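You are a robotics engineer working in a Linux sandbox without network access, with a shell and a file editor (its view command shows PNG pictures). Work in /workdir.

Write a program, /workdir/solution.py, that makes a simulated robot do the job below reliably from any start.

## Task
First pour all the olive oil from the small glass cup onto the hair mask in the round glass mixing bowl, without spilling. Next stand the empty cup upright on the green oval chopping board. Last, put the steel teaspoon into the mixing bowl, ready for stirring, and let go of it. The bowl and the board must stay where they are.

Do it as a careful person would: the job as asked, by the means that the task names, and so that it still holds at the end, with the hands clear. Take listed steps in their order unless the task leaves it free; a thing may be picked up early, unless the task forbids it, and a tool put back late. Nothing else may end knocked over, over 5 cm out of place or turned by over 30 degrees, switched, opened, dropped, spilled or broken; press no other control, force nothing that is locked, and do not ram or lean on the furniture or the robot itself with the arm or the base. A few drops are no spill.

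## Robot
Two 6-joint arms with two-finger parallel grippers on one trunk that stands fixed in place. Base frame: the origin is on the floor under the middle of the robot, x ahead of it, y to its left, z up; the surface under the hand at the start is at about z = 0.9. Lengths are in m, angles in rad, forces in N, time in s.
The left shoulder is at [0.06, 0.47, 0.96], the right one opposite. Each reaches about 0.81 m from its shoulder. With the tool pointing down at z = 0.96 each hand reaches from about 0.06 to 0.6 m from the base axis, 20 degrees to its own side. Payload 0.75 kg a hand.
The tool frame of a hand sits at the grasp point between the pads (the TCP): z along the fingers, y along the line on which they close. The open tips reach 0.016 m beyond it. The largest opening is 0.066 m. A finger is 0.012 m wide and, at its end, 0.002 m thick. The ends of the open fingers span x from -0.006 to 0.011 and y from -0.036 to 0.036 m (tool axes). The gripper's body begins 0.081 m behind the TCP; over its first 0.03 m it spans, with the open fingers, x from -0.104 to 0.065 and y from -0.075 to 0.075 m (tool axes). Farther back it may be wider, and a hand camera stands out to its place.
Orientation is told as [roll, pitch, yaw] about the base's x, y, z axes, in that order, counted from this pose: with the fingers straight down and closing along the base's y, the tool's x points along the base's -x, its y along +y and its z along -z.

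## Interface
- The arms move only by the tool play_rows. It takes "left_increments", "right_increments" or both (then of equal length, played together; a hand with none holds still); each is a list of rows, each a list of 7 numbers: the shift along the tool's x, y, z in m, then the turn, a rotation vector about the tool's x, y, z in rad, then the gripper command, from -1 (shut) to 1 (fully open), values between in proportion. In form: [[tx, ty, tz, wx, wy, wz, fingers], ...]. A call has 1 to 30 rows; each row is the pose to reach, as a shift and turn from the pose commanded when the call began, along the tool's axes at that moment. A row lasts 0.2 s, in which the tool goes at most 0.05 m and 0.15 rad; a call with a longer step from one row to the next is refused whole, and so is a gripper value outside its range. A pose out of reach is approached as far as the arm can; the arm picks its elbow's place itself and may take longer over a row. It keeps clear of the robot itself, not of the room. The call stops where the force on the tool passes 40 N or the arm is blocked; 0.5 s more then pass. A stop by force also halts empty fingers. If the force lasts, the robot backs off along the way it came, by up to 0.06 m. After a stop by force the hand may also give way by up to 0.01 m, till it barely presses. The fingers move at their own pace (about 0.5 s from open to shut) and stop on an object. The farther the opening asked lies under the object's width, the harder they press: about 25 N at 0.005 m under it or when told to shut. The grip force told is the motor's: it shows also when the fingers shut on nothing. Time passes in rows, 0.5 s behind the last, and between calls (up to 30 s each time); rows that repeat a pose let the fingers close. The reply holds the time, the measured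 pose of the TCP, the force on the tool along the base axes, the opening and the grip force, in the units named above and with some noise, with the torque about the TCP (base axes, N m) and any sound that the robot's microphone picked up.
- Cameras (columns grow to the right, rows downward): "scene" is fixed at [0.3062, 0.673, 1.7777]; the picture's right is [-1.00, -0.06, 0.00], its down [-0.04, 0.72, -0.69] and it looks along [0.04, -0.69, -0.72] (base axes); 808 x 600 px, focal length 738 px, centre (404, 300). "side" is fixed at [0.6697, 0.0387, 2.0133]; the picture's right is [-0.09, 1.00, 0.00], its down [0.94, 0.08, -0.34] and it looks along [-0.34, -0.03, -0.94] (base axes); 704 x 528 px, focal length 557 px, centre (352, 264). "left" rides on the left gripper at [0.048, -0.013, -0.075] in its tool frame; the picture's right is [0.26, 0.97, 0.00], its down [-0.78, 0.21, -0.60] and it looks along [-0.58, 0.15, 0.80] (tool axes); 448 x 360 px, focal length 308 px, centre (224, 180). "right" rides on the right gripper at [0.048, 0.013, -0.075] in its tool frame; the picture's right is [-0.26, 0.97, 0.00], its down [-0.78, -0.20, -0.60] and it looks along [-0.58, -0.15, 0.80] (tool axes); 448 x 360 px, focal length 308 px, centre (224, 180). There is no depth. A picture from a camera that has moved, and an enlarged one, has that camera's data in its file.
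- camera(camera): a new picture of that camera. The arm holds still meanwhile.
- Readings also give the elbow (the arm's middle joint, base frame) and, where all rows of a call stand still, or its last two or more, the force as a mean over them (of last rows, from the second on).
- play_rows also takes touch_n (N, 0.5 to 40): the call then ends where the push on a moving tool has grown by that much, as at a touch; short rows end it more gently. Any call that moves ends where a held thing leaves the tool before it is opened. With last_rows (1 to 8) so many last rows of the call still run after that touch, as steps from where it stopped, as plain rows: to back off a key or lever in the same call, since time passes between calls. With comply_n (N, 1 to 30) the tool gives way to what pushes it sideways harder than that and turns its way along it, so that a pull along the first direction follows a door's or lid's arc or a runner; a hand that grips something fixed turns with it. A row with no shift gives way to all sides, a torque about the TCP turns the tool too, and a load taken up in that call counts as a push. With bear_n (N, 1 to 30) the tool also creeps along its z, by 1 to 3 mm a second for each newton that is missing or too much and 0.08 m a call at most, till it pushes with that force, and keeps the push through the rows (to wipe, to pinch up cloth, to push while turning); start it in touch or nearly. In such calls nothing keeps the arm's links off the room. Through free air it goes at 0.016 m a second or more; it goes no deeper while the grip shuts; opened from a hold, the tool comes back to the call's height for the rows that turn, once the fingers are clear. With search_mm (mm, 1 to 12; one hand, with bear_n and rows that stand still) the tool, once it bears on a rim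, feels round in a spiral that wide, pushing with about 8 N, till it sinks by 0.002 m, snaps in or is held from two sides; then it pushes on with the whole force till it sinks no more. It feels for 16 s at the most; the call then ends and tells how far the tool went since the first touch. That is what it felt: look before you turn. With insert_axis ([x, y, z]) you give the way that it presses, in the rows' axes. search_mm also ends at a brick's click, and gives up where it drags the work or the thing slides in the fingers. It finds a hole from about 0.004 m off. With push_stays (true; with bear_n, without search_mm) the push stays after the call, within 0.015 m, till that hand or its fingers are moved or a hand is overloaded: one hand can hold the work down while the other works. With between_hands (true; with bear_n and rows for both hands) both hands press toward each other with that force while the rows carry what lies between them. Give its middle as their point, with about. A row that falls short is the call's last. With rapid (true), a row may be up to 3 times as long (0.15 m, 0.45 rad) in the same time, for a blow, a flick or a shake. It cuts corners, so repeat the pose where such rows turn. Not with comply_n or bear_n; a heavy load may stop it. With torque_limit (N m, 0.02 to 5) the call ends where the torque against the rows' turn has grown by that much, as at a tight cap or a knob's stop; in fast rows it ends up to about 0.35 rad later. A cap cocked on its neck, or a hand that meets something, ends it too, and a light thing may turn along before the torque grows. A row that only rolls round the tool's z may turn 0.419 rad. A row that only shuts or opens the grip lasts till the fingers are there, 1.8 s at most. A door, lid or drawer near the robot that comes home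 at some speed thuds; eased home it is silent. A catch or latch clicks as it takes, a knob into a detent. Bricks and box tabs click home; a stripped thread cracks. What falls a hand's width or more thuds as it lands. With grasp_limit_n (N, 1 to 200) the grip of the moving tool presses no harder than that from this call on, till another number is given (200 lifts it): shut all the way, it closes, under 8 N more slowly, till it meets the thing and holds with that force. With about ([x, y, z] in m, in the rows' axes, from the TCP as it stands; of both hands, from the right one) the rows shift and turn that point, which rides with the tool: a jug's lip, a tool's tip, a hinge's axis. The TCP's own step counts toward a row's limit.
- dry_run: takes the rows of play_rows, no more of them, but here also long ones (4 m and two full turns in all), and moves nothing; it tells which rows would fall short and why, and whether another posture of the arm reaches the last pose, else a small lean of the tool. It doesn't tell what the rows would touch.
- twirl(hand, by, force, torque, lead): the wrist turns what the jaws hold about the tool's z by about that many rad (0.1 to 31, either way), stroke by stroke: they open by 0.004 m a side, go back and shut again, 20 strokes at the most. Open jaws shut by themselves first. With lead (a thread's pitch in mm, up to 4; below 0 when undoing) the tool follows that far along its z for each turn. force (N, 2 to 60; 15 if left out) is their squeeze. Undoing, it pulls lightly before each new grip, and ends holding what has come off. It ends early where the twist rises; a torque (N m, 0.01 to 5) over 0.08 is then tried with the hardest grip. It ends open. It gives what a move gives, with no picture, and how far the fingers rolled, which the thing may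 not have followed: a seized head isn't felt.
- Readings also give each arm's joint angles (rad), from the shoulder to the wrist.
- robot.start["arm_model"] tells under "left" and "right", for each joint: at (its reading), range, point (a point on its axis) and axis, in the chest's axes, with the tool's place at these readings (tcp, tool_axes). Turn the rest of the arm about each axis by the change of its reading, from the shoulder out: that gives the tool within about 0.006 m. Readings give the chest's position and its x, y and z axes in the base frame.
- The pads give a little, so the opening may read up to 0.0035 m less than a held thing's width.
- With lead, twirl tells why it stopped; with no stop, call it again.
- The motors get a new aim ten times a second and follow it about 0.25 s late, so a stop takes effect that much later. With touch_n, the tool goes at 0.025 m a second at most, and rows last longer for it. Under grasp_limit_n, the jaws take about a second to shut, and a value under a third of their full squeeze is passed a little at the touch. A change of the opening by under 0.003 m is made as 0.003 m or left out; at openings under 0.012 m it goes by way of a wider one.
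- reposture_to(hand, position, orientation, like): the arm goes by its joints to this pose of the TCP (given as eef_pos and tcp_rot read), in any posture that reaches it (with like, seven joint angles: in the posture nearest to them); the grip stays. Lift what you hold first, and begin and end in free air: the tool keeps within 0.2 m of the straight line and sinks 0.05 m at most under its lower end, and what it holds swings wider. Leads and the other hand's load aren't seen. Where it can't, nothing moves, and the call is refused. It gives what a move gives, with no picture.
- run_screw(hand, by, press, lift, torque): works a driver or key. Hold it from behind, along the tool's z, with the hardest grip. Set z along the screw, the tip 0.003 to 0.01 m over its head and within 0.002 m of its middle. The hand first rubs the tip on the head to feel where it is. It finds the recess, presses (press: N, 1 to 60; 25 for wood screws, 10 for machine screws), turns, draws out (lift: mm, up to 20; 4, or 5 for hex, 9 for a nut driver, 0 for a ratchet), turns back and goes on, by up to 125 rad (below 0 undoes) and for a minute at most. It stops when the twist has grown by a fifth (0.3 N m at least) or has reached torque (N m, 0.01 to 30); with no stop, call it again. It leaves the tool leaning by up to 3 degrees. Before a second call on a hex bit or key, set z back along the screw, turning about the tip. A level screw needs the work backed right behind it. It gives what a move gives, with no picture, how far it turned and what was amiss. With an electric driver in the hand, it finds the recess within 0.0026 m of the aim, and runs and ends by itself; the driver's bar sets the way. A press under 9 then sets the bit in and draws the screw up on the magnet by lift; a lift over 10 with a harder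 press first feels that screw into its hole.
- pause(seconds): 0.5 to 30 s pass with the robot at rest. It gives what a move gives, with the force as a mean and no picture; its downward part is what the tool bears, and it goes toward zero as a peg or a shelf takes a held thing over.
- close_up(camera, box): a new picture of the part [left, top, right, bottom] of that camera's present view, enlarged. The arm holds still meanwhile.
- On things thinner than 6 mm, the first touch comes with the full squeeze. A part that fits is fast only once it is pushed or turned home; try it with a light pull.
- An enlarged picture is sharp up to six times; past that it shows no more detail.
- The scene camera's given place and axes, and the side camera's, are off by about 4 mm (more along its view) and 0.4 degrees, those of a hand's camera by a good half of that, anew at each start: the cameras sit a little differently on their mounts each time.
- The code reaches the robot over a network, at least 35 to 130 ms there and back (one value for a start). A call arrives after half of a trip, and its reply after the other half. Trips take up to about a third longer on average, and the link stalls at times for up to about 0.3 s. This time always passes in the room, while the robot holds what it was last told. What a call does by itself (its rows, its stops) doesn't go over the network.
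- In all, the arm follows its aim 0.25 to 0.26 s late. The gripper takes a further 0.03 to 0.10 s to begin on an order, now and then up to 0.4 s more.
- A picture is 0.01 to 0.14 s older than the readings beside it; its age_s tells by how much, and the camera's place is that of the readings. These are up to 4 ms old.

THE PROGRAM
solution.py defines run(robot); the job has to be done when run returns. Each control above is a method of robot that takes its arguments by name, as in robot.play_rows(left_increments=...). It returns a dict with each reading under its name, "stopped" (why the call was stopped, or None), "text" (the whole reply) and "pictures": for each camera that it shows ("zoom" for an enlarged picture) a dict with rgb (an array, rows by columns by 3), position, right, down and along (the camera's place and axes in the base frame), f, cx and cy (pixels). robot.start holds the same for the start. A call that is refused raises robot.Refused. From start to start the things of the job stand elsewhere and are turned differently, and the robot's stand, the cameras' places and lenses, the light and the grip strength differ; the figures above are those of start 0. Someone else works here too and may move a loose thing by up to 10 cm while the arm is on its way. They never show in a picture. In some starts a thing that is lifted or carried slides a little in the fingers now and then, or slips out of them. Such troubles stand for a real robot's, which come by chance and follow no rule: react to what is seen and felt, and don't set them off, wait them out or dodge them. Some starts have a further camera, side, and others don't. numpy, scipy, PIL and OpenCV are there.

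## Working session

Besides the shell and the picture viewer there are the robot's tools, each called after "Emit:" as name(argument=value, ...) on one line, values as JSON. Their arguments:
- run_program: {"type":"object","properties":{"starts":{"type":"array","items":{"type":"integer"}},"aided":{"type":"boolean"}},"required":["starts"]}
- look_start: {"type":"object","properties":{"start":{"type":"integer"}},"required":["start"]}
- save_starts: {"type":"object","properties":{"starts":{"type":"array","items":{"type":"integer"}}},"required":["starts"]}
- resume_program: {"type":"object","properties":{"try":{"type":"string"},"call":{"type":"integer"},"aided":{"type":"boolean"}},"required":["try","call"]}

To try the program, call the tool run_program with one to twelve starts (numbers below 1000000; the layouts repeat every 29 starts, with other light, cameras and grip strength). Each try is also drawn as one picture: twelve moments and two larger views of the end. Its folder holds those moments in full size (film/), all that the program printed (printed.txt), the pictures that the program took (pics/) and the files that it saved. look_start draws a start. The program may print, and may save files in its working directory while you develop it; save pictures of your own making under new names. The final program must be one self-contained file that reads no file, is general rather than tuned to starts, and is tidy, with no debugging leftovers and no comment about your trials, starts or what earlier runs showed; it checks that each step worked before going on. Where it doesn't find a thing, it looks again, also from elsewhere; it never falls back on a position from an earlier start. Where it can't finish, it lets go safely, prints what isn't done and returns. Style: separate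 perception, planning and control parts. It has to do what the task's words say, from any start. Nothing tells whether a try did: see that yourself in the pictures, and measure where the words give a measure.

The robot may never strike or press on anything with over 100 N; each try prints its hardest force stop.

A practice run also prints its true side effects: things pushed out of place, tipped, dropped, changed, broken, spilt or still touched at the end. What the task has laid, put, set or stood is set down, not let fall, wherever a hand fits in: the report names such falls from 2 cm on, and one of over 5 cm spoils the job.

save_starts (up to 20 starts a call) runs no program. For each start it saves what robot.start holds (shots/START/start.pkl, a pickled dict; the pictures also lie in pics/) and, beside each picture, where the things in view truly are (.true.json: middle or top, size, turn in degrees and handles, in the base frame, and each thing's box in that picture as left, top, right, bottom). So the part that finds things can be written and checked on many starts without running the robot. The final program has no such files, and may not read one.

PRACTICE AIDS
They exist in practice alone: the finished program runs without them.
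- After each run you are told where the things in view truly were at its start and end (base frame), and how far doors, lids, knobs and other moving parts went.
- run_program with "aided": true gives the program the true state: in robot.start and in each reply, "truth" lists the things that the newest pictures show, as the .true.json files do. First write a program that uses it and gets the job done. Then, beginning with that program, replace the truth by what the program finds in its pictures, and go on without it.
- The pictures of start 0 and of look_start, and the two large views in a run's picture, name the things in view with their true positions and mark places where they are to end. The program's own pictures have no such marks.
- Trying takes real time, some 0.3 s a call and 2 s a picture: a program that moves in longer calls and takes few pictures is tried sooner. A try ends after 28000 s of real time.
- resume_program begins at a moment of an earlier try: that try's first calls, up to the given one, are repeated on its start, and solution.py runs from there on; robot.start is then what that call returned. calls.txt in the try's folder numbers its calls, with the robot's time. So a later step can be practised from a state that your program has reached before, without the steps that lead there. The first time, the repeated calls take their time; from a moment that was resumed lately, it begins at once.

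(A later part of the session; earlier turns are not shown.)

```bash
cd /workdir; cat src/d_control.py src/e_task.py
```

```text
# ======================================================================================
# Control: one arm. Its soft joints trail the aim, so moves carry the present lag along.
# ======================================================================================

FULL_OPENING = 0.066
OPENINGS = {"cup": 0.036, "spoon": 0.032}
GRIP_WIDTHS = {"cup": (0.001, 0.014), "spoon": (0.0035, 0.012)}
PROBE_STEP = 0.0035
TOUCH_FORCE, REST_FORCE = 10, 4
ROW_TIME = 0.2


class Arm:
    def __init__(self, robot, side, places):
        self.robot, self.side, self.reply = robot, side, robot.start
        self.plan = Planner(Kinematics(robot.start["arm_model"][side], robot.start["chest position"]), places)
        self.home = pose(DOWN_AXES, self.plan.kin.shoulder + [0.24, 0, 0.2])
        self.aim, self.opening = self.tool, FULL_OPENING
        self.hold = self.pickup = None

    @property
    def tool(self):
        R = Rotation.from_euler("xyz", self.reply[f"{self.side}_tcp_rot"]).as_matrix() @ DOWN_AXES
        return pose(R, self.reply[f"{self.side}_eef_pos"])

    @property
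    def width(self):
        return self.reply[f"{self.side}_grip_width"]

    @property
    def push(self):
        return self.reply[f"{self.side}_contact_force"][2]

    def view(self):
        return View(self.robot.camera(camera=self.side)["pictures"][self.side])

    def play(self, aims):
        """Goes through the aims, one a row, and notices when it is stopped or loses its load."""
        for first in range(0, len(aims), 30):
            batch, grip = aims[first:first + 30], 2 * self.opening / FULL_OPENING - 1
            steps = [inverse(self.aim) @ T for T in batch]
            rows = [[*D[:3, 3].tolist(), *turn_vector(D[:3, :3]).tolist(), grip] for D in steps]
            try:
                self.reply = self.robot.play_rows(**{f"{self.side}_increments": rows})
            except self.robot.Refused as refusal:
                raise Trouble(f"a move was refused: {refusal}") from refusal
            stopped, short = self.reply["stopped"] or "", "out of reach" in self.reply["text"]
            self.aim = self.tool if stopped or short else batch[-1]
            if self.hold and "left the tool" in stopped:
                name, self.hold = self.hold.name, None
                self.plan.places[name] = pose(np.eye(3), [*self.tool[:2, 3], TABLE_Z])
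                raise Trouble(f"the {name} slipped out of the fingers")
            if stopped or distance(self.aim, batch[-1]) > 0.02 or angle(self.aim, batch[-1]) > 0.1:
                raise Trouble(stopped or "a pose was out of reach")

    def follow(self, path, speed=0.1, rate=0.5, keep_lag=True):
        """Follows the poses, starting and ending gently."""
        lag, twist = self.aim[:3, 3] - self.tool[:3, 3], self.aim[:3, :3] @ self.tool[:3, :3].T
        if keep_lag and np.linalg.norm(lag) < 0.04:
            path = [pose(twist @ T[:3, :3], T[:3, 3] + lag) for T in path]
        path = [self.aim, *path]
        times = np.cumsum([0] + [max(distance(A, B) / speed, angle(A, B) / rate, 1e-6) for A, B in zip(path, path[1:])])
        s = np.linspace(0, 1, int(times[-1] * 1.5 / ROW_TIME) + 2)[1:]
        marks = np.interp(s * s * (3 - 2 * s) * times[-1], times, np.arange(len(path)))
        legs = np.minimum(marks.astype(int), len(path) - 2)
        self.play([blend(path[i], path[i + 1], mark - i) for i, mark in zip(legs, marks)])

    def reach(self, goal, speed=0.08, tolerance=0.002, tries=4):
        """Goes straight to the goal and corrects until the readings agree with it."""
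        for _ in range(tries):
            if distance(self.tool, goal) < tolerance and angle(self.tool, goal) < 0.025:
                break
            self.follow([goal], speed)

    def rise(self, height):
        self.reach(self.plan.above(self.tool, height), 0.06, 0.008, 2)

    def travel(self, goal):
        self.follow(self.plan.transit(self.tool, goal, self.hold), 0.1 if self.hold else 0.2, 0.7, keep_lag=False)

    def carry(self, goal):
        self.follow(self.plan.carry(self.tool, goal, self.hold))

    def sidestep(self, aside):
        """Moves this far along the line on which the fingers close, until the readings agree."""
        way, start = self.tool[:3, 1], self.tool[:3, 3]
        for _ in range(4):
            rest = aside - (self.tool[:3, 3] - start) @ way
            if abs(rest) < 0.0008:
                break
            self.play([shifted(self.aim, rest * way)])

    def touch_down(self, free, depth):
        """Sinks by free, then in small steps until the hand stays behind and is pushed back; then eases off."""
        self.follow([shifted(self.tool, -free * UP)], 0.04)
        for _ in range(int(depth / PROBE_STEP)):
            before = self.tool[2, 3]
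            self.play([shifted(self.aim, -PROBE_STEP * share * UP) for share in (0.5, 1)])
            if before - self.tool[2, 3] < 0.2 * PROBE_STEP and self.push > TOUCH_FORCE:
                break
        else:
            raise Trouble("no support was felt under the hand")
        for _ in range(5):
            if self.push > REST_FORCE:
                self.play([shifted(self.aim, 0.005 * UP)])

    def set_fingers(self, opening):
        self.opening = opening
        self.play([self.aim] * 5)

    def grasp(self, hold):
        self.set_fingers(0)
        least, most = GRIP_WIDTHS[hold.name]
        if not least < self.width < most:
            raise Trouble(f"the fingers did not close on the {hold.name} as they should")
        self.hold, self.pickup = hold, self.tool

    def release(self, opening):
        if self.hold:
            self.plan.places[self.hold.name] = self.tool @ self.hold.pose
        self.hold = None
        self.set_fingers(opening)

    def set_back(self):
        """Sets the held thing down where it was taken, and lifts the hand off it."""
        self.carry(shifted(self.pickup, 0.04 * UP))
        self.touch_down(0.016, 0.1)
        self.release(OPENINGS[self.hold.name])
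        self.rise(0.07)


# ======================================================================================
# The job
# ======================================================================================

TRIES = 8
DRIP_TIME = 4


class Job:
    def __init__(self, robot):
        self.robot, self.places, self.sightings = robot, {}, {}
        self.left, self.right = Arm(robot, "left", self.places), Arm(robot, "right", self.places)
        self.cameras = [name for name in ("scene", "side") if name in robot.start["pictures"]]
        self.pour_target, self.tipped = None, False

    # ---- Looking

    def fixed_views(self):
        return {name: View(self.robot.camera(camera=name)["pictures"][name]) for name in self.cameras}

    def survey(self, *kinds):
        """Updates the places of those things that the fixed cameras show."""
        views = self.fixed_views()
        for kind in kinds:
            found = {camera: find(view, kind, FIXED_SPREAD) for camera, view in views.items()}
            found = {camera: sighting for camera, sighting in found.items() if sighting}
            if found:
                self.sightings[kind.name] = {camera: sighting.pose for camera, sighting in found.items()}
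                self.places[kind.name] = max(found.values(), key=lambda s: s.merit).pose
        if "jug" not in self.places and "bowl" in self.places:
            jug = find_jug(views.values(), [self.places[name] for name in ("bowl", "cup") if name in self.places])
            if jug is not None:
                self.places["jug"] = jug

    def bowl_shift(self):
        """How far the bowl has been moved since the last survey, each fixed camera compared with itself."""
        before, views, shifts = self.sightings.get("bowl", {}), self.fixed_views(), []
        for camera, place in before.items():
            stayed = fit_outline(views[camera], BOWL, place, FIXED_SPREAD)
            shifts.append((stayed.score * stayed.seen + 0.02, stayed.pose[:3, 3] - place[:3, 3]))
            sighting = find(views[camera], BOWL, FIXED_SPREAD, place)
            if sighting:
                moved = fit_outline(views[camera], BOWL, sighting.pose, FIXED_SPREAD)
                shifts.append((moved.score * moved.seen, moved.pose[:3, 3] - place[:3, 3]))
        shift = max(shifts, key=lambda s: s[0])[1] * [1, 1, 0] if shifts else np.zeros(3)
        if np.linalg.norm(shift) < 0.012:
            return None
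        self.sightings["bowl"] = {camera: shifted(place, shift) for camera, place in before.items()}
        self.places["bowl"] = shifted(self.places["bowl"], shift)
        return shift

    def spots(self, arm, kind):
        """Where to look for a thing: where it was, where the fixed cameras see it now, then all over the counter."""
        if kind.name in self.places:
            yield self.places[kind.name]
        if kind.patch:
            if not arm.hold:
                arm.travel(arm.home)
            self.survey(kind)
            if kind.name in self.places:
                yield self.places[kind.name]
        side = np.sign(arm.home[1, 3])
        for y, x in product((0.2, 0.05, 0.35, -0.1, 0.5), (0.38, 0.52)):
            yield pose(np.eye(3), [x, side * y, TABLE_Z])

    def look_at(self, arm, kind, spot):
        """The pose of the thing near the spot as the hand's camera shows it, or None."""
        spot = pose(np.eye(3), [*spot[:2, 3], TABLE_Z])
        try:
            goal = arm.plan.look(spot, kind.name, arm.hold)
        except Trouble:
            return None
        arm.opening = arm.opening if arm.hold else FULL_OPENING
        arm.travel(goal)
        view = arm.view()
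        sighting = find(view, kind, HAND_SPREAD, spot)
        if not sighting and kind is CUP:
            sighting = find(view, EMPTY_CUP, HAND_SPREAD, spot)
        return sighting.pose if sighting else None

    def sight(self, arm, kind):
        """The thing's pose, measured by the hand's camera with the thing in the middle of its view."""
        for spot in self.spots(arm, kind):
            place = self.look_at(arm, kind, spot)
            if place is not None and distance(place, spot) > 0.05:
                place = self.look_at(arm, kind, place)
            if place is not None:
                self.places[kind.name] = place
                return place
        raise Missing(f"the {kind.name} was not found")

    def recheck(self, arm, kind, guess, check):
        place = confirm(arm.view(), kind, guess, check)
        if place is None:
            raise Trouble(f"the {kind.name} is not where it was expected")
        return place

    def check_hold(self, arm, kind):
        """Measures how the thing now lies in the fingers and gives the view. If in doubt, sets the thing back."""
        view, on_edge = arm.view(), kind is SPOON and arm.width < GRIP_WIDTHS["spoon"][0]
        for check in () if on_edge else HELD[kind.name]:
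            place = confirm(view, kind, arm.tool @ arm.hold.pose, check, arm.tool)
            if place is not None:
                arm.hold = Hold(kind.name, inverse(arm.tool) @ place)
                return view
        arm.set_back()
        raise Trouble(f"the {kind.name} does not lie in the fingers as it should")

    # ---- The cup

    def take_cup(self):
        arm = self.left
        cup = self.sight(arm, EMPTY_CUP if self.tipped else CUP)
        pinch, azimuth = arm.plan.cup_pinch(cup, self.places["bowl"])
        cup = upright(cup, CUP_HEIGHT, azimuth)
        backward = 0.2 * UP - (cup @ pinch)[:3, 2]
        arm.opening = OPENINGS["cup"]
        arm.travel(shifted(cup @ pinch, 0.09 * backward))
        for back, check in ((0.055, CUP_AHEAD), (RIM_CLEARANCE, CUP_BELOW), (0, CUP_ASTRIDE)):
            arm.reach(shifted(cup @ pinch, back * backward), 0.05, 0.003)
            cup = self.recheck(arm, CUP, cup, check)
        arm.reach(cup @ pinch, 0.03)
        arm.grasp(Hold("cup", inverse(pinch)))
        arm.rise(0.04)
        self.check_hold(arm, CUP)

    def bring_cup_over_bowl(self):
        arm = self.left
        for _ in range(TRIES):
            arm.carry(arm.plan.pour(self.pour_target, arm.hold)[0])
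            shift = self.bowl_shift()
            if shift is None:
                return
            self.pour_target = shifted(self.pour_target, shift)
        raise Trouble("the bowl does not stay in one place")

    def tip_cup(self):
        arm = self.left
        self.check_hold(arm, CUP)
        path = arm.plan.pour(self.pour_target, arm.hold)
        arm.reach(path[0], 0.05, 0.006, 2)
        for first in range(1, len(path), 3):
            arm.follow(path[first:first + 3], rate=0.3)
        self.tipped = True
        self.robot.pause(seconds=DRIP_TIME)
        arm.rise(0.025)
        arm.follow([shifted(T, 0.02 * UP) for T in path[-2::-1]])

    def bring_cup_over_board(self):
        arm = self.left
        rest = arm.plan.set_down(shifted(self.places["board"], BOARD_HEIGHT * UP), arm.hold)
        if distance(arm.tool, rest) > 0.08:
            arm.carry(shifted(rest, 0.06 * UP))
        arm.reach(shifted(rest, 0.04 * UP), 0.05, 0.006, 2)

    def pour_oil(self):
        arm = self.left
        self.survey(BOWL, BOARD, *([] if self.tipped else [CUP]))
        if "board" not in self.places:
            self.sight(arm, BOARD)
        if not arm.hold:
            self.pour_target = upright(self.sight(arm, BOWL), BOWL_HEIGHT)
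            self.take_cup()
        for _ in range(3):
            if self.tipped and oil_share(self.check_hold(arm, CUP), arm.tool @ arm.hold.pose) < 0.15:
                return
            self.bring_cup_over_bowl()
            self.tip_cup()
            self.survey(BOARD)
            self.bring_cup_over_board()
        raise Missing("oil stays in the cup")

    def stand_cup(self):
        arm = self.left
        if not arm.hold:
            self.take_cup()
        self.bring_cup_over_board()
        arm.touch_down(0.016, 0.08)
        arm.release(OPENINGS["cup"])
        arm.rise(0.06)
        cup = self.sight(arm, EMPTY_CUP)
        arm.travel(arm.home)
        self.survey(BOARD)
        x, y, _ = apply(inverse(self.places["board"]), apply(cup, CUP_HEIGHT * UP))
        if cup[2, 2] < np.cos(0.25) or not oval(0.075, 0.065)(x, y):
            raise Trouble("the cup does not stand in the middle of the board")

    # ---- The spoon

    def approach_spoon(self):
        """Brings the open fingers over the handle. Gives the spoon's pose and the pinch."""
        arm = self.right
        spoon = on_counter(self.sight(arm, SPOON))
        grasp = spoon @ arm.plan.spoon_pinch(spoon, 0.07).pose
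        arm.travel(shifted(grasp, 0.11 * UP + 0.04 * spoon[:3, 0]))
        spoon = on_counter(self.recheck(arm, SPOON, spoon, SPOON_AHEAD))
        grasp, arm.opening = spoon @ arm.plan.spoon_pinch(spoon, 0.07, arm.tool).pose, OPENINGS["spoon"]
        arm.follow([shifted(grasp, 0.07 * UP)], 0.08)
        arm.reach(shifted(grasp, 0.03 * UP), 0.05, 0.004)
        spoon = on_counter(self.recheck(arm, SPOON, spoon, SPOON_BELOW))
        pinch = arm.plan.spoon_pinch(spoon, 0.012, arm.tool)
        arm.reach(shifted(spoon @ pinch.pose, 0.012 * UP), 0.03, 0.003, 2)
        return spoon, pinch

    def straddle_handle(self, spoon, pinch):
        """Puts the fingertips on the counter with the handle midway, since a push from one side would roll it over."""
        arm = self.right
        for look in range(4):
            view = arm.view()
            handle = handle_middle(view, spoon, pinch.x)
            if handle is None:
                raise Trouble("the spoon's handle does not show between the fingers")
            aside = apply(inverse(arm.tool), handle)[1] - fingers_middle(view, arm.tool, arm.width)
            if look and abs(aside) < 0.0012:
                return
            arm.sidestep(aside)
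            arm.touch_down(0, 0.05)

    def take_spoon(self):
        arm = self.right
        spoon, pinch = self.approach_spoon()
        self.straddle_handle(spoon, pinch)
        if not pinch.square:
            goal = arm.plan.draw_clear(arm.tool)
            arm.set_fingers(0)
            arm.reach(goal, 0.04, 0.01, 2)
            self.places["spoon"] = on_counter(arm.tool @ inverse(pinch.pose))
            raise Trouble("the spoon lay too close to the bowl")
        arm.grasp(Hold("spoon", inverse(pinch.pose)))
        arm.rise(0.04)
        self.check_hold(arm, SPOON)

    def lean_spoon(self, bowl):
        """Lets the held spoon down until its tip is on the bowl's floor, and leans it on the rim."""
        arm = self.right
        azimuth = arm.plan.spoon_azimuth(bowl, arm.hold)
        arm.carry(over_bowl(arm.plan.put_in(bowl, azimuth, arm.hold), azimuth, 0.09))
        if self.bowl_shift() is not None:
            raise Trouble("the bowl has been moved")
        self.check_hold(arm, SPOON)
        rest = arm.plan.put_in(bowl, azimuth, arm.hold)
        arm.reach(over_bowl(rest, azimuth, 0.04), 0.05, 0.004, 3)
        arm.reach(rest, 0.03, 0.003, 2)
        arm.release(0.024)
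        arm.rise(0.07)

    def spoon_in_bowl(self):
        """Whether the handle shows rising from the mask, in a look at the bowl's far side or at its near side."""
        arm, bowl = self.right, self.places["bowl"]
        arm.opening = FULL_OPENING
        for beyond in (0.04, -0.02):
            arm.travel(arm.plan.look(shifted(bowl, beyond * heading(arm.plan.azimuth(bowl))), "bowl", None))
            if shows_handle(arm.view(), bowl):
                return True
        return False

    def put_spoon(self):
        arm = self.right
        if arm.hold or arm.pickup is None or not self.spoon_in_bowl():
            self.survey(BOWL, *([] if arm.hold else [SPOON]))
            bowl = upright(self.sight(arm, BOWL), BOWL_HEIGHT, 0)
            if not arm.hold:
                self.take_spoon()
            self.lean_spoon(bowl)
            if not self.spoon_in_bowl():
                raise Trouble("the spoon does not show in the bowl")
        arm.travel(arm.home)

    # ---- Going on and giving up

    def step_back(self, arm):
        """Frees an empty hand from whatever it is at, and lifts the hand."""
        try:
            if not arm.hold and arm.opening < OPENINGS["spoon"]:
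                arm.release(OPENINGS["spoon"])
            if arm.tool[2, 3] < TABLE_Z + 0.15:
                arm.rise(0.03 if arm.hold else 0.08)
        except Trouble:
            pass

    def attempt(self, step, arm):
        """Does the step, beginning anew after a mishap. Gives None, or the reason why it stays undone."""
        for _ in range(TRIES):
            try:
                return step()
            except Missing as missing:
                return missing
            except Trouble as trouble:
                reason = trouble
                self.step_back(arm)
        return reason

    def withdraw(self, arm):
        """Sets a held thing back and takes the hand away."""
        if arm.hold:
            arm.set_back()
        if distance(arm.tool, arm.home) > 0.04:
            arm.travel(arm.home)


def run(robot):
    job = Job(robot)
    steps = [("pour the oil onto the hair mask", job.pour_oil, job.left),
             ("stand the cup on the board", job.stand_cup, job.left),
             ("put the teaspoon into the bowl", job.put_spoon, job.right)]
    for arm in (job.right, job.left):
        job.attempt(lambda: job.withdraw(arm), arm)
    for number, (_, step, arm) in enumerate(steps):
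        reason = job.attempt(step, arm)
        if reason:
            job.attempt(lambda: job.withdraw(arm), arm)
            print(f"Not done ({reason}): " + "; ".join(name for name, _, _ in steps[number:]))
            return
    print("Done: the oil is poured, the cup stands on the board, the teaspoon is in the bowl.")
```

```bash
cd /workdir; cat src/b_perception.py
```

```text
# ======================================================================================
# Perception: colours propose where a thing is, its outline confirms and measures it.
# ======================================================================================

WORK_LOW, WORK_HIGH = (0.15, -0.7), (0.85, 0.65)
# How far off a first guess may be, in x, y, z and about x, y, z.
FIXED_SPREAD = (0.005, 0.005, 0.002, 0.005, 0.005, 0.05)
HAND_SPREAD = (0.01, 0.01, 0.01, 0.04, 0.04, 0.06)

# A close look counts if this share of the outline is in view, and the fit has this score
# after a toll for each metre that it strays from the guess.
Check = namedtuple("Check", "spread seen score toll", defaults=(0.125, 0))
CUP_AHEAD = Check((0.01, 0.01, 0.01, 0.02, 0.02, 0.001), 0.35)
CUP_BELOW = Check((0.005, 0.005, 0.004, 0.02, 0.02, 0.001), 0.4, 0.13, 5)
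CUP_ASTRIDE = Check(CUP_BELOW.spread, 0.35)
SPOON_AHEAD = Check((0.012, 0.012, 0.002, 0.03, 0.03, 0.06), 0.55, 0.09)
SPOON_BELOW = Check((0.007, 0.007, 0.002, 0.03, 0.03, 0.05), 0.47, 0.09)
HELD = {"cup": [Check((0.003, 0.001, 0.002, 0.03, 0.1, 0.02), 0.15),
                Check((0.008, 0.003, 0.005, 0.08, 0.25, 0.05), 0.15)],
        "spoon": [Check((0.005, 0.001, 0.002, 0.03, 0.15, 0.03), 0.15)]}


def ramp(x, low, high):
    return np.clip((x - low) / (high - low), 0, 1)


def blur(image, sigma):
    return cv2.GaussianBlur(image, (0, 0), sigma)


def disc(radius):
    n = 2 * int(radius) + 1
    return cv2.getStructuringElement(cv2.MORPH_ELLIPSE, (n, n))


class View:
    """One picture with its camera; colours are given relative to the counter's own."""

    def __init__(self, picture, white=None):
        self.origin = np.array(picture["position"], float)
        self.axes = Rotation.from_matrix(np.array([picture[k] for k in ("right", "down", "along")]).T).as_matrix()
        self.f, self.middle = picture["f"], np.array([picture["cx"] - 0.5, picture["cy"] - 0.5])
        self.rgb = np.asarray(picture["rgb"], np.float32)
        self.rgb = self.rgb / (self._counter_colour() if white is None else white)

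    def project(self, points):
        d = (np.asarray(points) - self.origin) @ self.axes
        return self.middle + self.f * d[..., :2] / np.maximum(d[..., 2:], 1e-3)

    def colours(self, points):
        uv = self.project(points).astype(np.float32)
        return cv2.remap(self.rgb, uv[..., 0], uv[..., 1], cv2.INTER_LINEAR)

    def plan(self, low, high, z, step):
        """The colours seen on a level grid, and the grid's points."""
        xs, ys = np.arange(low[0], high[0], step), np.arange(low[1], high[1], step)
        points = np.stack(np.broadcast_arrays(xs[:, None], ys[None, :], z), -1)
        return self.colours(points), points

    def facing(self, point, half, step):
        """The same picture as from a camera aimed at the point, with step metres a pixel there."""
        along = unit(point - self.origin)
        right = unit(np.cross(self.axes[:, 1], along))
        down = np.cross(along, right)
        n = int(half / step)
        span = np.arange(-n, n + 1) * step
        rgb = self.colours(point + span[None, :, None] * right + span[:, None, None] * down)
        return View({"position": self.origin, "right": right, "down": down, "along": along, "rgb": rgb,
                     "f": np.linalg.norm(point - self.origin) / step, "cx": n + 0.5, "cy": n + 0.5}, np.float32(1))

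    def _counter_colour(self):
        px = self.plan(WORK_LOW, WORK_HIGH, TABLE_Z, 0.004)[0].reshape(-1, 3)
        px = px[(px.min(1) > 0.68 * px.max(1)) & (px.min(1) > 50)]
        if len(px) < 50:
            return np.float32(max(np.percentile(self.rgb, 75), 50))
        return np.median(px[px.sum(1) >= np.percentile(px.sum(1), 30)], axis=0)


def hidden(rgb, size):
    """Where the picture ends or shows something large and dark, as the robot is."""
    dark = cv2.morphologyEx((rgb.max(-1) < 0.42).astype(np.uint8), cv2.MORPH_OPEN, disc(size))
    return cv2.dilate(dark | (rgb.max(-1) == 0).astype(np.uint8), disc(3)) > 0


def hues(rgb):
    green = np.maximum(rgb[..., 1], 1e-3)
    return rgb[..., 0] / green, rgb[..., 2] / green


def mask_colour(rgb):
    """The mask's pale yellow, or the glare on it."""
    red, blue = hues(rgb)
    yellow = ramp(blue, 0.9, 0.78) * ramp(red, 0.88, 0.95)
    return np.maximum(yellow, 0.65 * ramp(rgb[..., 1], 1.12, 1.25))


def oil_colour(rgb):
    red, blue = hues(rgb)
    deep = np.maximum(ramp(blue, 0.5, 0.4), 0.8 * ramp(rgb[..., 1], 0.9, 0.8))
    return ramp(blue, 0.85, 0.7) * ramp(red, 0.86, 0.93) * deep


def board_colour(rgb):
    red, blue = hues(rgb)
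    return ramp(red, 0.93, 0.87) * ramp(blue, 0.92, 0.82)


def steel_colour(rgb):
    """What stands out from bare counter as a thin, dark or glittering thing."""
    grey = np.clip(rgb.mean(-1) * 160, 0, 255).astype(np.uint8)
    ground = cv2.medianBlur(grey, 45).astype(np.float32) + 1
    rough = cv2.morphologyEx(grey, cv2.MORPH_GRADIENT, disc(1)) / ground
    bare = ramp(ground, 70, 100) * ramp(blur(np.abs(np.minimum(hues(rgb)[1], 2) - 1), 6), 0.22, 0.12)
    return np.maximum(ramp(np.abs(grey / ground - 1), 0.06, 0.25), ramp(rough, 0.12, 0.35)) * bare


def ring(radius, z, n, eye=None, half_width=0.0):
    """Edge points and tangents of a circle, or of both sides of a round bead as the eye sees it."""
    points, tangents = circle(radius, z, n), np.cross(UP, circle(1, 0, n))
    if eye is None:
        return points, tangents
    side = np.cross(tangents, points - eye)
    side *= half_width / np.linalg.norm(side, axis=1, keepdims=True)
    return np.vstack([points + side, points - side]), np.vstack([tangents, tangents])


def cup_outline(eye):
    return ring(CUP_RIM, CUP_HEIGHT - 0.0012, 48, eye, 0.0012)


def bowl_outline(eye):
    parts = ring(BOWL_RIM, BOWL_HEIGHT - 0.002, 48, eye, 0.002), ring(MASK_RADIUS, MASK_LEVEL, 64)
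    return tuple(np.vstack(part) for part in zip(*parts))


def spoon_outline(eye):
    side = np.column_stack([SPOON_X, SPOON_Y, SPOON_Z])
    loop = np.vstack([side, side[::-1] * [1, -1, 1], side[:1]])
    way = np.concatenate([[0], np.cumsum(np.linalg.norm(np.diff(loop, axis=0), axis=1))])

    def at(s):
        return np.column_stack([np.interp(s % way[-1], way, loop[:, k]) for k in range(3)])

    s = np.linspace(0, way[-1], 110, endpoint=False)
    return at(s), (at(s + 0.001) - at(s - 0.001)) / 0.002


def oval(a, b):
    return lambda x, y: np.hypot(x / a, y / b) < 1


def spoon_shape(x, y):
    return (np.abs(x) < SPOON_X[-1]) & (np.abs(y) < np.interp(x, SPOON_X, SPOON_Y) + 0.001)


# A thing shows as a patch of a colour and shape at a level over the counter, searched for on a grid,
# and as an outline, fitted with step metres a pixel. A sighting counts if it has the least merit.
Patch = namedtuple("Patch", "colour shape radius level border yaws grid")
Kind = namedtuple("Kind", "name patch outline step least", defaults=(None, None, 0.06))
CUP = Kind("cup", Patch(oil_colour, oval(0.028, 0.028), 0.04, 0.014, (0.006, 0.02), 1, 0.003), cup_outline, 0.0007)
BOWL = Kind("bowl", Patch(mask_colour, oval(0.064, 0.064), 0.085, MASK_LEVEL, (0.006, 0.02), 1, 0.004),
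            bowl_outline, 0.0012)
SPOON = Kind("spoon", Patch(steel_colour, spoon_shape, 0.072, 0.007, (0.005, 0.018), 72, 0.0015),
             spoon_outline, 0.0007, 0.105)
BOARD = Kind("board", Patch(board_colour, oval(*BOARD_AXES), 0.172, BOARD_HEIGHT, (0.005, 0.04), 24, 0.005))
JUG = Kind("jug", Patch(mask_colour, oval(0.052, 0.052), 0.065, 0.068, (0.008, 0.02), 1, 0.004))
EMPTY_CUP = CUP._replace(patch=None, least=0.085)


def candidates(view, patch, near=None, reach=0.15, count=3):
    """The places on the counter whose colours are most like the patch, as (likeness, pose)."""
    low, high = (WORK_LOW, WORK_HIGH) if near is None else (near[:2, 3] - reach, near[:2, 3] + reach)
    margin = patch.radius + patch.border[1]
    rgb, points = view.plan(np.subtract(low, margin), np.add(high, margin), TABLE_Z + patch.level, patch.grid)
    colour = np.where(hidden(rgb, 0.012 / patch.grid), 0.3, patch.colour(rgb)).astype(np.float32)
    n = int(margin / patch.grid)
    x, y = np.mgrid[-n:n + 1, -n:n + 1] * patch.grid
    yaws, scores = np.arange(patch.yaws) * 2 * np.pi / patch.yaws, []
    for a in yaws:
        body = patch.shape(np.cos(a) * x + np.sin(a) * y, np.cos(a) * y - np.sin(a) * x)
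        away = cv2.distanceTransform((~body).astype(np.uint8), cv2.DIST_L2, 5) * patch.grid
        around = (away > patch.border[0]) & (away < patch.border[1])
        stencil = (body / body.sum() - around / around.sum()).astype(np.float32)
        scores.append(cv2.matchTemplate(colour, stencil, cv2.TM_CCORR))
    score, yaw, points = np.max(scores, 0), yaws[np.argmax(scores, 0)], points[n:-n, n:-n]
    found = []
    for _ in range(count):
        i = np.unravel_index(score.argmax(), score.shape)
        found.append((float(score[i]), pose(turn(yaw[i] * UP), [*points[i][:2], TABLE_Z])))
        score[np.linalg.norm(points - points[i], axis=-1) < patch.radius] = -1
    return found


def edge_maps(rgb, unseen, directions=8):
    """For each direction, how sharply the picture changes along it."""
    smooth = blur(np.sqrt(rgb), 0.8)
    gx, gy = cv2.Sobel(smooth, -1, 1, 0) / 8, cv2.Sobel(smooth, -1, 0, 1) / 8
    maps = []
    for a in np.arange(directions) * np.pi / directions:
        c, s = np.float32(np.cos(a)), np.float32(np.sin(a))
        edge = np.maximum(np.abs(c * gx + s * gy) - 0.7 * np.abs(c * gy - s * gx), 0).max(-1)
        maps.append(np.where(unseen, 0, edge / (edge + 0.012)).astype(np.float32))
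    return maps


Fit = namedtuple("Fit", "pose score seen stray")


def fit_outline(view, kind, guess, spread, pivot=None):
    """The pose near the guess in which the thing's outline lies best on the picture's edges.

    The spread counts along and about the pivot's axes; by default these are the base's, at the outline's middle."""
    points, tangents = kind.outline(apply(inverse(guess), view.origin))
    points, tangents = apply(guess, points), tangents @ guess[:3, :3].T
    spread, middle = np.asarray(spread, float), points.mean(0)
    pivot = pose(np.eye(3), middle) if pivot is None else pivot
    arms = apply(inverse(pivot), points)
    half = 1.25 * np.linalg.norm(points - middle, axis=1).max() + 3 * spread[:3].max()
    patch = view.facing(middle, half, kind.step)
    unseen = hidden(patch.rgb, 7)
    maps = edge_maps(patch.rgb, unseen)
    size, start = len(unseen), patch.project(points)
    normals = (patch.project(points + 1e-4 * tangents) - start) @ [[0, 1], [-1, 0]]
    normals /= np.linalg.norm(normals, axis=1, keepdims=True)
    rows = np.float32(size * (np.round(np.arctan2(normals[:, 1], normals[:, 0]) / np.pi * len(maps)) % len(maps)))

    def pixels(changes):
        moved = apply(pivot, changes[:, None, :3] + arms @ turn(changes[:, 3:]).transpose(0, 2, 1))
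        return np.clip(patch.project(moved), 0, size - 1).astype(np.float32)

    def match(changes, stack):
        uv = pixels(changes)
        return cv2.remap(stack, uv[..., 0], uv[..., 1] + rows, cv2.INTER_LINEAR).mean(1)

    def merit(changes, stack):
        return match(changes, stack) - 0.0015 * ((changes / spread) ** 2).sum(1)

    jacobian = ((pixels(np.eye(6) * 1e-3) - start) * normals).sum(-1) / 1e-3
    random = np.random.default_rng(0)
    x = random.normal(size=(8000, 6)) * spread
    for sigma, keep in ((3.0, 80), (1.5, 40), (0.7, 15)):
        toll = 0.06 / (sigma + 0.3)
        stack = np.vstack([np.where(unseen, 0, blur(m, sigma) - blur(m, sigma + 4) - toll) for m in maps])
        shape = np.linalg.inv(jacobian @ jacobian.T / len(points) / sigma ** 2 + np.diag(2 / spread ** 2))
        x = x[np.argsort(-merit(x, stack))[:keep]]
        for scale in (1.0, 1.0, 0.7, 0.7, 0.5, 0.4, 0.3, 0.2):
            tries = x[:, None] + scale * random.normal(size=(keep, 24, 6)) @ np.linalg.cholesky(shape).T
            tries[:, 0] = x
            x = tries[np.arange(keep), merit(tries.reshape(-1, 6), stack).reshape(keep, -1).argmax(1)]
    best = x[merit(x, stack).argmax()]
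    u, v = np.round(pixels(best[None])[0]).astype(int).T
    seen = 1 - unseen[v, u].mean()
    score = (match(best[None], stack)[0] + toll * seen) / max(seen, 0.25)
    place = pivot @ pose(turn(best[3:]), best[:3]) @ inverse(pivot) @ guess
    return Fit(place, float(score), seen, np.linalg.norm(best[:3]))


def confirm(view, kind, guess, check, pivot=None):
    """The thing's pose if the picture shows it close to the guess, else None."""
    fit = fit_outline(view, kind, guess, check.spread, pivot)
    return fit.pose if fit.seen > check.seen and fit.score - check.toll * fit.stray > check.score else None


Sighting = namedtuple("Sighting", "merit pose")


def find(view, kind, spread, near=None):
    """The best supported sighting of the thing, or None. Clear glass is found only near a given place."""
    if kind.patch:
        guesses = [(likeness, place) for likeness, place in candidates(view, kind.patch, near) if likeness > 0.25]
    else:
        guesses = [(0.5, shifted(near, [x, y, 0])) for x, y in product(np.linspace(-0.07, 0.07, 5), repeat=2)]
        spread = (0.015, 0.015, *spread[2:])
    sightings = []
    for likeness, place in guesses:
        fit = fit_outline(view, kind, place, spread) if kind.outline else Fit(place, 1, 1, 0)
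        merit = likeness * fit.score * min(fit.seen / 0.7, 1)
        if fit.score > 0.12 and merit > kind.least:
            sightings.append(Sighting(merit, fit.pose))
    return max(sightings, key=lambda s: s.merit, default=None)


def shows_handle(view, bowl):
    """Whether an unbroken thin line runs from the mask out over its edge, as the handle of a spoon in it does."""
    half, step = 0.11, 0.001
    middle = apply(fit_outline(view, BOWL, bowl, HAND_SPREAD).pose, MASK_LEVEL * UP)
    rgb = view.plan(middle - half, middle + half, middle[2], step)[0]
    image = np.clip(blur(rgb, 0.7) * 160, 0, 255).astype(np.uint8)
    thin = cv2.dilate(cv2.absdiff(image, cv2.medianBlur(image, 21)).max(-1), disc(1)) / 160 * ~hidden(rgb, 8)
    at, slant, s = np.meshgrid(np.radians(range(360)), np.radians(range(-30, 31, 3)), np.linspace(-0.02, 0.035, 45))
    x, y = (np.round((half + MASK_RADIUS * f(at) + s * f(at + slant)) / step).astype(int) for f in (np.cos, np.sin))
    return np.percentile(thin[x, y], 8, axis=-1).max() > 0.15


def steps_across(view, frame, xs, ys, zs):
    """How the brightness changes along lines in the frame's y direction, one line for each x and z."""
    points = np.stack(np.broadcast_arrays(xs[:, None], ys[None, :], zs[:, None]), -1)
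    return np.gradient(np.sqrt(view.colours(apply(frame, points))).mean(-1), axis=1)


def fingers_middle(view, tool, width):
    """Where, on the tool's y axis, the picture shows the middle between the dark fingers."""
    xs, ys, zs = np.full(12, -0.005), np.arange(-0.007, 0.007, 0.0001), np.linspace(-0.01, 0.008, 12)
    edges = [-side * steps_across(view, tool, xs, ys + side * width / 2, zs).mean(0) for side in (-1, 1)]
    return np.mean([ys[edge.argmax()] for edge in edges])


def handle_middle(view, spoon, x):
    """The middle of the handle at this x of the spoon, or None. Its glints tell it from its smooth shadow."""
    xs, ys = np.linspace(x - 0.016, x + 0.02, 30), np.arange(-0.01, 0.01, 0.0002)
    glints = (steps_across(view, spoon, xs, ys, np.interp(xs, SPOON_X, SPOON_Z)) ** 2).mean(0)
    glints = np.convolve(glints, np.ones(33), "same")
    if glints.max() < 0.008:
        return None
    return apply(spoon, [x, ys[glints > 0.9 * glints.max()].mean(), np.interp(x, SPOON_X, SPOON_Z)])


def find_jug(views, others):
    """The tall blender jug, which holds the same yellow as the other things given, or None."""
    found = [Sighting(*c) for view in views for c in candidates(view, JUG.patch, count=4)]
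    found = [s for s in found if s.merit > 0.35 and all(distance(s.pose, other) > 0.13 for other in others)]
    return max(found, key=lambda s: s.merit).pose if found else None


def oil_share(view, cup):
    """How much of the cup's floor shows the colour of oil."""
    rgb = view.colours(apply(cup, np.array([circle(r, 0.006, 24) for r in (0.005, 0.01, 0.015, 0.02)])))
    shown = rgb.max(-1) > 0
    return float(oil_colour(rgb)[shown].sum() / max(shown.sum(), 1))
```

```bash
cd /workdir; cat dev/devwrap.py dev/build.sh dev/rep.py dev/t_plan.py dev/t_sum.py dev/show.py; ls runs | tail -20; python3 dev/rep.py 024_start106 84 101 | cut -c1-220
```

```text
# ---- dev wrapper
import pickle, sys, traceback
np.set_printoptions(precision=4, suppress=True, linewidth=200)
LOG = []
HIDE_SIDE = False
class Logged:
    def __init__(self, robot):
        self._r = robot; self.start = dict(robot.start); self.Refused = robot.Refused
        self._add("start", {}, robot.start)
        if HIDE_SIDE: self.start["pictures"] = {k: v for k, v in robot.start["pictures"].items() if k != "side"}
    def _add(self, name, kw, r):
        e = {k: v for k, v in r.items() if k not in ("pictures", "text")}
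        e["pictures"] = {c: {k: v for k, v in p.items() if k != "rgb"} for c, p in r["pictures"].items()}
        st = [f for f in traceback.extract_stack()[:-2] if f.filename.endswith("solution.py")]
        e["call"], e["kw"], e["text"], e["fits"], e["notes"] = name, kw, r["text"], [], []
        e["where"] = [f"{f.name}:{f.lineno}" for f in st]
        LOG.append(e)
    def __getattr__(self, name):
        def f(**kw):
            r = getattr(self._r, name)(**kw); self._add(name, kw, r); return r
        return f
_fit, _run, _play, _Tinit = fit_outline, run, Arm.play, Trouble.__init__
def fit_outline(view, kind, guess, spread, pivot=None):
    f = _fit(view, kind, guess, spread, pivot)
    LOG[-1]["fits"].append(dict(kind=kind.name, guess=guess, spread=spread, pose=f.pose, score=f.score, seen=f.seen, origin=view.origin))
    return f
_oil = oil_share
def oil_share(view, cup):
    x = _oil(view, cup); LOG[-1]["notes"].append("oil %.2f" % x); return x
def _p(self, aims, **o):
    try: return _play(self, aims, **o)
    finally: LOG[-1].update(side=self.side, aim=self.aim, hold=self.hold and tuple(self.hold), places=dict(self.plan.places))
Arm.play = _p
def _t(self, *a):
    _Tinit(self, *a); LOG[-1]["notes"].append(str(a[0])); print("trouble at", len(LOG) - 1, str(a[0])[:100])
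Trouble.__init__ = _t
def run(robot):
    try: _run(Logged(robot))
    finally: pickle.dump(LOG, open("log.pkl", "wb"))
#!/bin/bash
# build.sh final | dev | noside
cd /workdir
cat src/[a-e]_*.py > solution.py
[ "$1" != final ] && cat dev/devwrap.py >> solution.py
[ "$1" = noside ] && sed -i 's/^HIDE_SIDE = False/HIDE_SIDE = True/' solution.py
python3 -c "exec(open('solution.py').read())" && wc -l solution.py
import sys
for f in 'a_geometry b_perception c_planning'.split(): exec(open(f'src/{f}.py').read())
exec(open('dev/common.py').read())
NAMES={'cup':'small glass cup','bowl':'glass mixing bowl','board':'oval chopping board','spoon':'teaspoon'}
def tool(r,side): return pose(Rotation.from_euler('xyz',r[side+'_tcp_rot']).as_matrix()@DOWN_AXES,r[side+'_eef_pos'])
def mm(v): return '['+' '.join('%d'%round(x*1000) for x in v)+']'
def tr(e,k):
    for t in e.get('truth',[]) or []:
        if t['name']==NAMES[k]: return t
def where(e): return '>'.join(w.split(':')[0] for w in e['where'] if w.split(':')[0] not in('run','play','_p','follow','view','f','<listcomp>','attempt','fixed_views'))
if __name__=='__main__':
    run=sys.argv[1]; lo,hi=(int(sys.argv[2]),int(sys.argv[3])) if len(sys.argv)>2 else (0,9999)
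    L=pickle.load(open(f'runs/{run}/log.pkl','rb'))
    for i,e in enumerate(L):
        if not lo<=i<=hi: continue
        o=f"{i} {where(e)[-34:]} {e['kw'].get('camera','')}"
        if 'side' in e:
            s=e['side']; T=tool(e,s); o+=f" t{e['t']:.0f} {mm(T[:3,3])} lag{mm(e['aim'][:3,3]-T[:3,3])} w{e[s+'_grip_width']*1000:.1f} Fz{e[s+'_contact_force'][2]:.0f}"+(' STOP' if e['stopped'] else '')
            t=tr(e,'cup' if s=='left' else 'spoon')
            if t: o+=f" | {mm(t['centre'])} tilt {t['tilt']} z{mm(t['foot_top_z'])}"
        for f in e['fits']:
            if f['score']<.09 and len(e['fits'])>1: continue
            d=f['pose']@inverse(f['guess']); c={'cup':[0,0,.051],'bowl':[0,0,.07],'spoon':[0,0,0]}[f['kind']]
            o+=f" {{{f['kind']} {f['score']:.2f} {f['seen']:.2f} {mm(apply(f['pose'],c))} d{mm(apply(f['pose'],c)-apply(f['guess'],c))} r{np.degrees(turn_vector(d[:3,:3])).round().astype(int)}}}"
        print(o,*e['notes'])
for f in 'a_geometry c_planning'.split(): exec(open(f'src/{f}.py').read())
exec(open('dev/common.py').read())
import time
def info(P,c,hold):
    c=np.array(c); low=[apply(T@hold.pose,BODIES[hold.name])[:,2].min()-.9 for T in c]
    q=P.kin.joints(c)
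    return f"room {P.kin.room(c).min():.1f} clr {P.clearance(c,body(hold),(hold.name,'counter')).min()*1000:.0f} low {min(low)*1000:.0f}/{np.median(low)*1000:.0f}/{max(low)*1000:.0f} dq {np.abs(np.diff(q,axis=0)).max():.2f}"
for s in range(29):
    d,g=shot(s)
    P=lambda n,yaw=0:pose(turn(yaw*UP),[*g[n]['centre'][:2],.9])
    sp,ya=spoon_truth(g['teaspoon'])
    places=dict(cup=P('small glass cup'),bowl=P('glass mixing bowl'),board=P('oval chopping board'),spoon=P('teaspoon',ya)); places['jug']=shifted(places['board'],[.213,-.455,0])
    K={a:Kinematics(d['arm_model'][a],np.array(d['chest position'])) for a in('left','right')}
    L,R=Planner(K['left'],places),Planner(K['right'],places)
    t=time.time(); out=f'{s}'
    try:
        pinch,az=L.cup_pinch(places['cup'],places['bowl']); G=pose(turn(az*UP),places['cup'][:3,3])@pinch; hold=Hold('cup',inverse(pinch))
        path=L.pour(places['bowl'],hold); r=L.kin.room(np.array(path)); C=path[0]@hold.pose
        out+=f" pour {r.min():.1f}@{r.argmin()} lip {np.linalg.norm((apply(C,CUP_LIP)-places['bowl'][:3,3])[:2])*1000:.0f} lean {np.degrees(np.arccos(min(1,C[2,2]))):.0f}"
        for dp in (-.2,.2):
            h2=Hold('cup',pose(turn([0,dp,0]),[0,0,0])@hold.pose); p2=L.pour(places['bowl'],h2); C2=p2[0]@h2.pose
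            out+=f" [{L.kin.room(np.array(p2)).min():.1f} {np.linalg.norm((apply(C2,CUP_LIP)-places['bowl'][:3,3])[:2])*1000:.0f} {np.degrees(np.arccos(min(1,C2[2,2]))):.0f} sd{L.kin.room(L.set_down(places['board'],h2)[None])[0]:.1f}]"
        out+=" | "+info(L,L.carry(L.above(G,.04),path[0],hold),hold)
        T=L.set_down(places['board'],hold); out+=" | "+info(L,L.carry(path[0],shifted(T,.06*UP),hold),hold)
        places['cup']=places['board']
        pn=R.spoon_pinch(places['spoon'],.07); sp=pn.pose; out+=f" {pn.x} {pn.square} {turn_vector(sp[:3,:3]@hand_axes(np.pi,0).T).round(2)}"; G=places['spoon']@sp; hs=Hold('spoon',inverse(sp))
        a=R.spoon_azimuth(places['bowl'],hs); T0=R.put_in(places['bowl'],a,hs); T=over_bowl(T0,a,.09); out+=' slope %.0f gap %.0f'%(np.degrees(np.arcsin(-(T0@hs.pose)[2,0])),1000*R.clearance(T0[None],HAND,('counter',))[0])
        out+=" | "+info(R,R.carry(R.above(G,.04),T,hs),hs)
        R.carry(T,shifted(G,.04*UP),hs); R.carry(shifted(G,.04*UP),shifted(G,.04*UP),hs)
    except Trouble as e: out+=' !!'+str(e)
    print(out,'%.1fs'%(time.time()-t))
import sys,glob
exec(open('dev/rep.py').read().split("if __name__")[0])
for pat in sys.argv[1:]:
  for d in sorted(glob.glob('runs/'+pat)):
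    L=pickle.load(open(d+'/log.pkl','rb')); o=d[5:]+' '+('side' if 'side' in L[0]['pictures'] else 'noside')
    o+=' '+' '.join(n for e in L for n in e['notes'] if n.startswith('oil'))
    for i,e in enumerate(L):
        w=where(e)
        if w.endswith('stand_cup>release>set_fingers') and tr(e,'cup'):
            j=i-1; a=tr(L[j],'cup'); b=tr(e,'cup'); o+=f" | cup {a and (mm(a['foot_top_z']),a['tilt'])}->{mm(b['foot_top_z'])},{b['tilt']}"
        if w.endswith('lean_spoon>release>set_fingers') and tr(e,'spoon'):
            a=tr(L[i-1],'spoon'); b=tr(e,'spoon'); o+=f" | spoon {a and (mm(a['centre'][2:]),a['tilt'])}->{mm(b['centre'][2:])},{b['tilt']}"
    F=max((np.linalg.norm(e[s+'_contact_force']),where(e)[-24:]) for e in L for s in('left','right') if s+'_contact_force' in e)
    o+=' | F %.0f %s'%F
    o+=' | '+' '.join('%.2f'%max(f['score'] for f in e['fits']) for e in L if e['fits'] and where(e).endswith(('recheck','check_hold','spoon_in_bowl')))
    print(o)
import sys
exec(open('dev/rep.py').read().split("if __name__")[0])
KINDS={'cup':CUP,'bowl':BOWL,'spoon':SPOON}
# show.py cols width run:i,j,k run:...
ims=[];lab=[]
for a in sys.argv[3:]:
    run,idx=a.split(':'); L=load('runs/'+run)
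    for i in map(int,idx.split(',')):
        e=L[i]
        for c,p in e['pictures'].items():
            v=View(p); im=p['rgb'].copy(); sc=''
            fits=[f for x in L[i:i+2] for f in x['fits'] if np.allclose(f['origin'],v.origin)] if c in('scene','side') else e['fits']
            for f in fits:
                if f['score']<.09 and len(fits)>1: continue
                pts,_=KINDS[f['kind']].outline(apply(inverse(f['pose']),v.origin)); sc+=' %.2f'%f['score']
                for u in v.project(apply(f['pose'],pts)):
                    if abs(u).max()<2000: cv2.circle(im,(int(u[0]*16),int(u[1]*16)),16,(255,0,0),-1,cv2.LINE_AA,4)
            if c in('scene','side'):
                u=v.project(np.array([.44,-.05,.95])).astype(int); im=im[max(0,u[1]-140):u[1]+140,max(0,u[0]-175):u[0]+175]
            ims.append(im); lab.append(f"{run[-7:]} {i}{sc}")
grid(ims,int(sys.argv[1]),int(sys.argv[2]),labels=lab)
021_start62
021_start65
021_start71
021_start72
022_start101
022_start102
022_start103
022_start104
022_start105
022_start106
022_start107
022_start108
023_start104
023_start106
023_start107
023_start108
024_start101
024_start102
024_start103
024_start106
84 spoon>take_spoon>grasp>set_fingers  t130 [406 -275 916] lag[-2 0 -1] w5.9 Fz5 | [412 -296 907] tilt 1 z[900 915]
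85 put_spoon>take_spoon>rise>reach  t132 [403 -276 940] lag[1 2 15] w5.9 Fz-9 | [408 -298 931] tilt 1 z[923 939]
86 put_spoon>take_spoon>rise>reach  t133 [406 -274 957] lag[1 2 14] w5.9 Fz-8 | [412 -295 948] tilt 1 z[940 955]
87 put_spoon>take_spoon>check_hold right {spoon 0.36 0.38 [412 -286 940] d[2 1 -1] r[ 1 -1 -1]}
88 put_spoon>lean_spoon>carry  t137 [393 -130 1031] lag[0 0 0] w0.0 Fz5 STOP | [494 -118 907] tilt 6 z[899 916] the spoon slipped out of the fingers
89 step_back>release>set_fingers  t138 [393 -130 1031] lag[1 0 0] w32.0 Fz1 | [494 -118 907] tilt 5 z[899 915]
90 step_back>rise>reach  t141 [392 -132 1114] lag[1 2 -4] w32.0 Fz-13 | [494 -118 907] tilt 5 z[899 915]
91 put_spoon>spoon_in_bowl>travel  t143 [334 -109 1111] lag[-2 -2 9] w66.0 Fz9 | [494 -118 907] tilt 5 z[899 915]
92 put_spoon>spoon_in_bowl right {bowl 0.25 0.68 [376 -52 971] d[2 2 -2] r[-2  0 -2]}
93 put_spoon>spoon_in_bowl>travel  t144 [298 -156 1115] lag[-2 -2 5] w66.0 Fz8 | [494 -118 907] tilt 5 z[899 915]
94 put_spoon>spoon_in_bowl right {bowl 0.21 0.93 [374 -55 973] d[0 -1 0] r[0 0 1]}
95 put_spoon>survey scene {bowl 0.14 0.98 [364 -67 974] d[-1 -2 4] r[0 0 2]} {spoon 0.21 1.00 [487 -121 900] d[-1 -6 0] r[0 0 0]}
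96 put_spoon>sight>look_at>travel  t149 [298 -156 1114] lag[-2 -1 2] w66.0 Fz8 | [494 -118 907] tilt 5 z[899 915]
97 put_spoon>sight>look_at right {bowl 0.21 0.93 [374 -55 973] d[-2 -5 3] r[ 1 -1  0]}
98 pproach_spoon>sight>look_at>travel  t151 [408 -184 1050] lag[2 1 -9] w66.0 Fz5 | [494 -118 907] tilt 5 z[899 915]
99 spoon>approach_spoon>sight>look_at right {spoon 0.16 1.00 [500 -109 901] d[-4 0 1] r[-1 -1  3]} {spoon 0.14 0.60 [411 -112 899] d[-2 7 -1] r[ 0  0 -8]} {spoon 0.15 0.62 [443 -59 919] d[-10 -1 19] r[ 2  1 -1]} no free 
100 step_back>rise>reach  t155 [407 -186 1124] lag[2 2 -3] w66.0 Fz-10 | [494 -118 907] tilt 5 z[899 915]
101 put_spoon>spoon_in_bowl>travel  t157 [333 -112 1122] lag[-1 1 -3] w66.0 Fz7 | [494 -118 907] tilt 5 z[899 915]
```

```bash
cd /workdir; python3 dev/show.py 3 520 024_start106:92,95,99; python3 dev/t_sum.py '024_*' | cut -c1-420; ls runs/024_start106; cat dev/common.py
```

```text
024_start101 side oil 0.01 | cup ('[902 962]', 5)->[905 956],0 | spoon ('[961]', 42)->[948],39 | F 31 on>lean_spoon>rise>reach | 0.22 0.20 0.25 0.30 0.28 0.27 0.21 0.16 0.38 0.40 0.26
024_start102 side oil 0.00 | cup ('[904 957]', 2)->[905 956],0 | spoon ('[959]', 48)->[948],39 | F 32 pour_oil>tip_cup | 0.21 0.22 0.25 0.24 0.22 0.29 0.20 0.20 0.36 0.35 0.23
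024_start103 side oil 0.00 | cup ('[902 962]', 5)->[905 956],0 | spoon ('[953]', 44)->[947],38 | F 28 pour_oil>tip_cup | 0.17 0.23 0.20 0.30 0.26 0.33 0.16 0.18 0.37 0.37 0.22
024_start106 side oil 0.00 | cup ('[902 965]', 8)->[905 956],0 | F 27 pour_oil>tip_cup | 0.21 0.22 0.18 0.22 0.27 0.32 0.12 0.17 0.36 0.25 0.21 0.25 0.21 0.25 0.21 0.25 0.21 0.25 0.21 0.25 0.21 0.25 0.22
calls.txt
film
film.png
log.pkl
pics
printed.txt
solution.py
import sys,pickle,json; sys.path.insert(0,'dev')
from data import *
def shot(s):
    d=pickle.load(open(f'shots/{s}/start.pkl','rb'))
    g={t['name']:t for t in json.load(open(f'shots/{s}/pics/000_scene.true.json'))['things']}
    return d,g
def spoon_truth(t):
    s=np.array(t['centre']);hd=np.array(t['handles'][0]);ya=np.radians(t['yaw'])
    if np.array([np.cos(ya),np.sin(ya),0])@(s-hd)<0: ya+=np.pi
    return s,ya
np.set_printoptions(precision=3,suppress=True,linewidth=200)
def draw(v,outline,T,half=None,step=None):
    p,_=outline(apply(np.linalg.inv(T),v.origin)); p=apply(T,p)
    w=v.facing(p.mean(0),half,step) if half else v
    im=np.clip(w.rgb*190,0,255).astype(np.uint8).copy()
    for u in w.project(p): cv2.circle(im,(int(u[0]*16),int(u[1]*16)),10,(255,0,0),-1,cv2.LINE_AA,4)
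    return im
```

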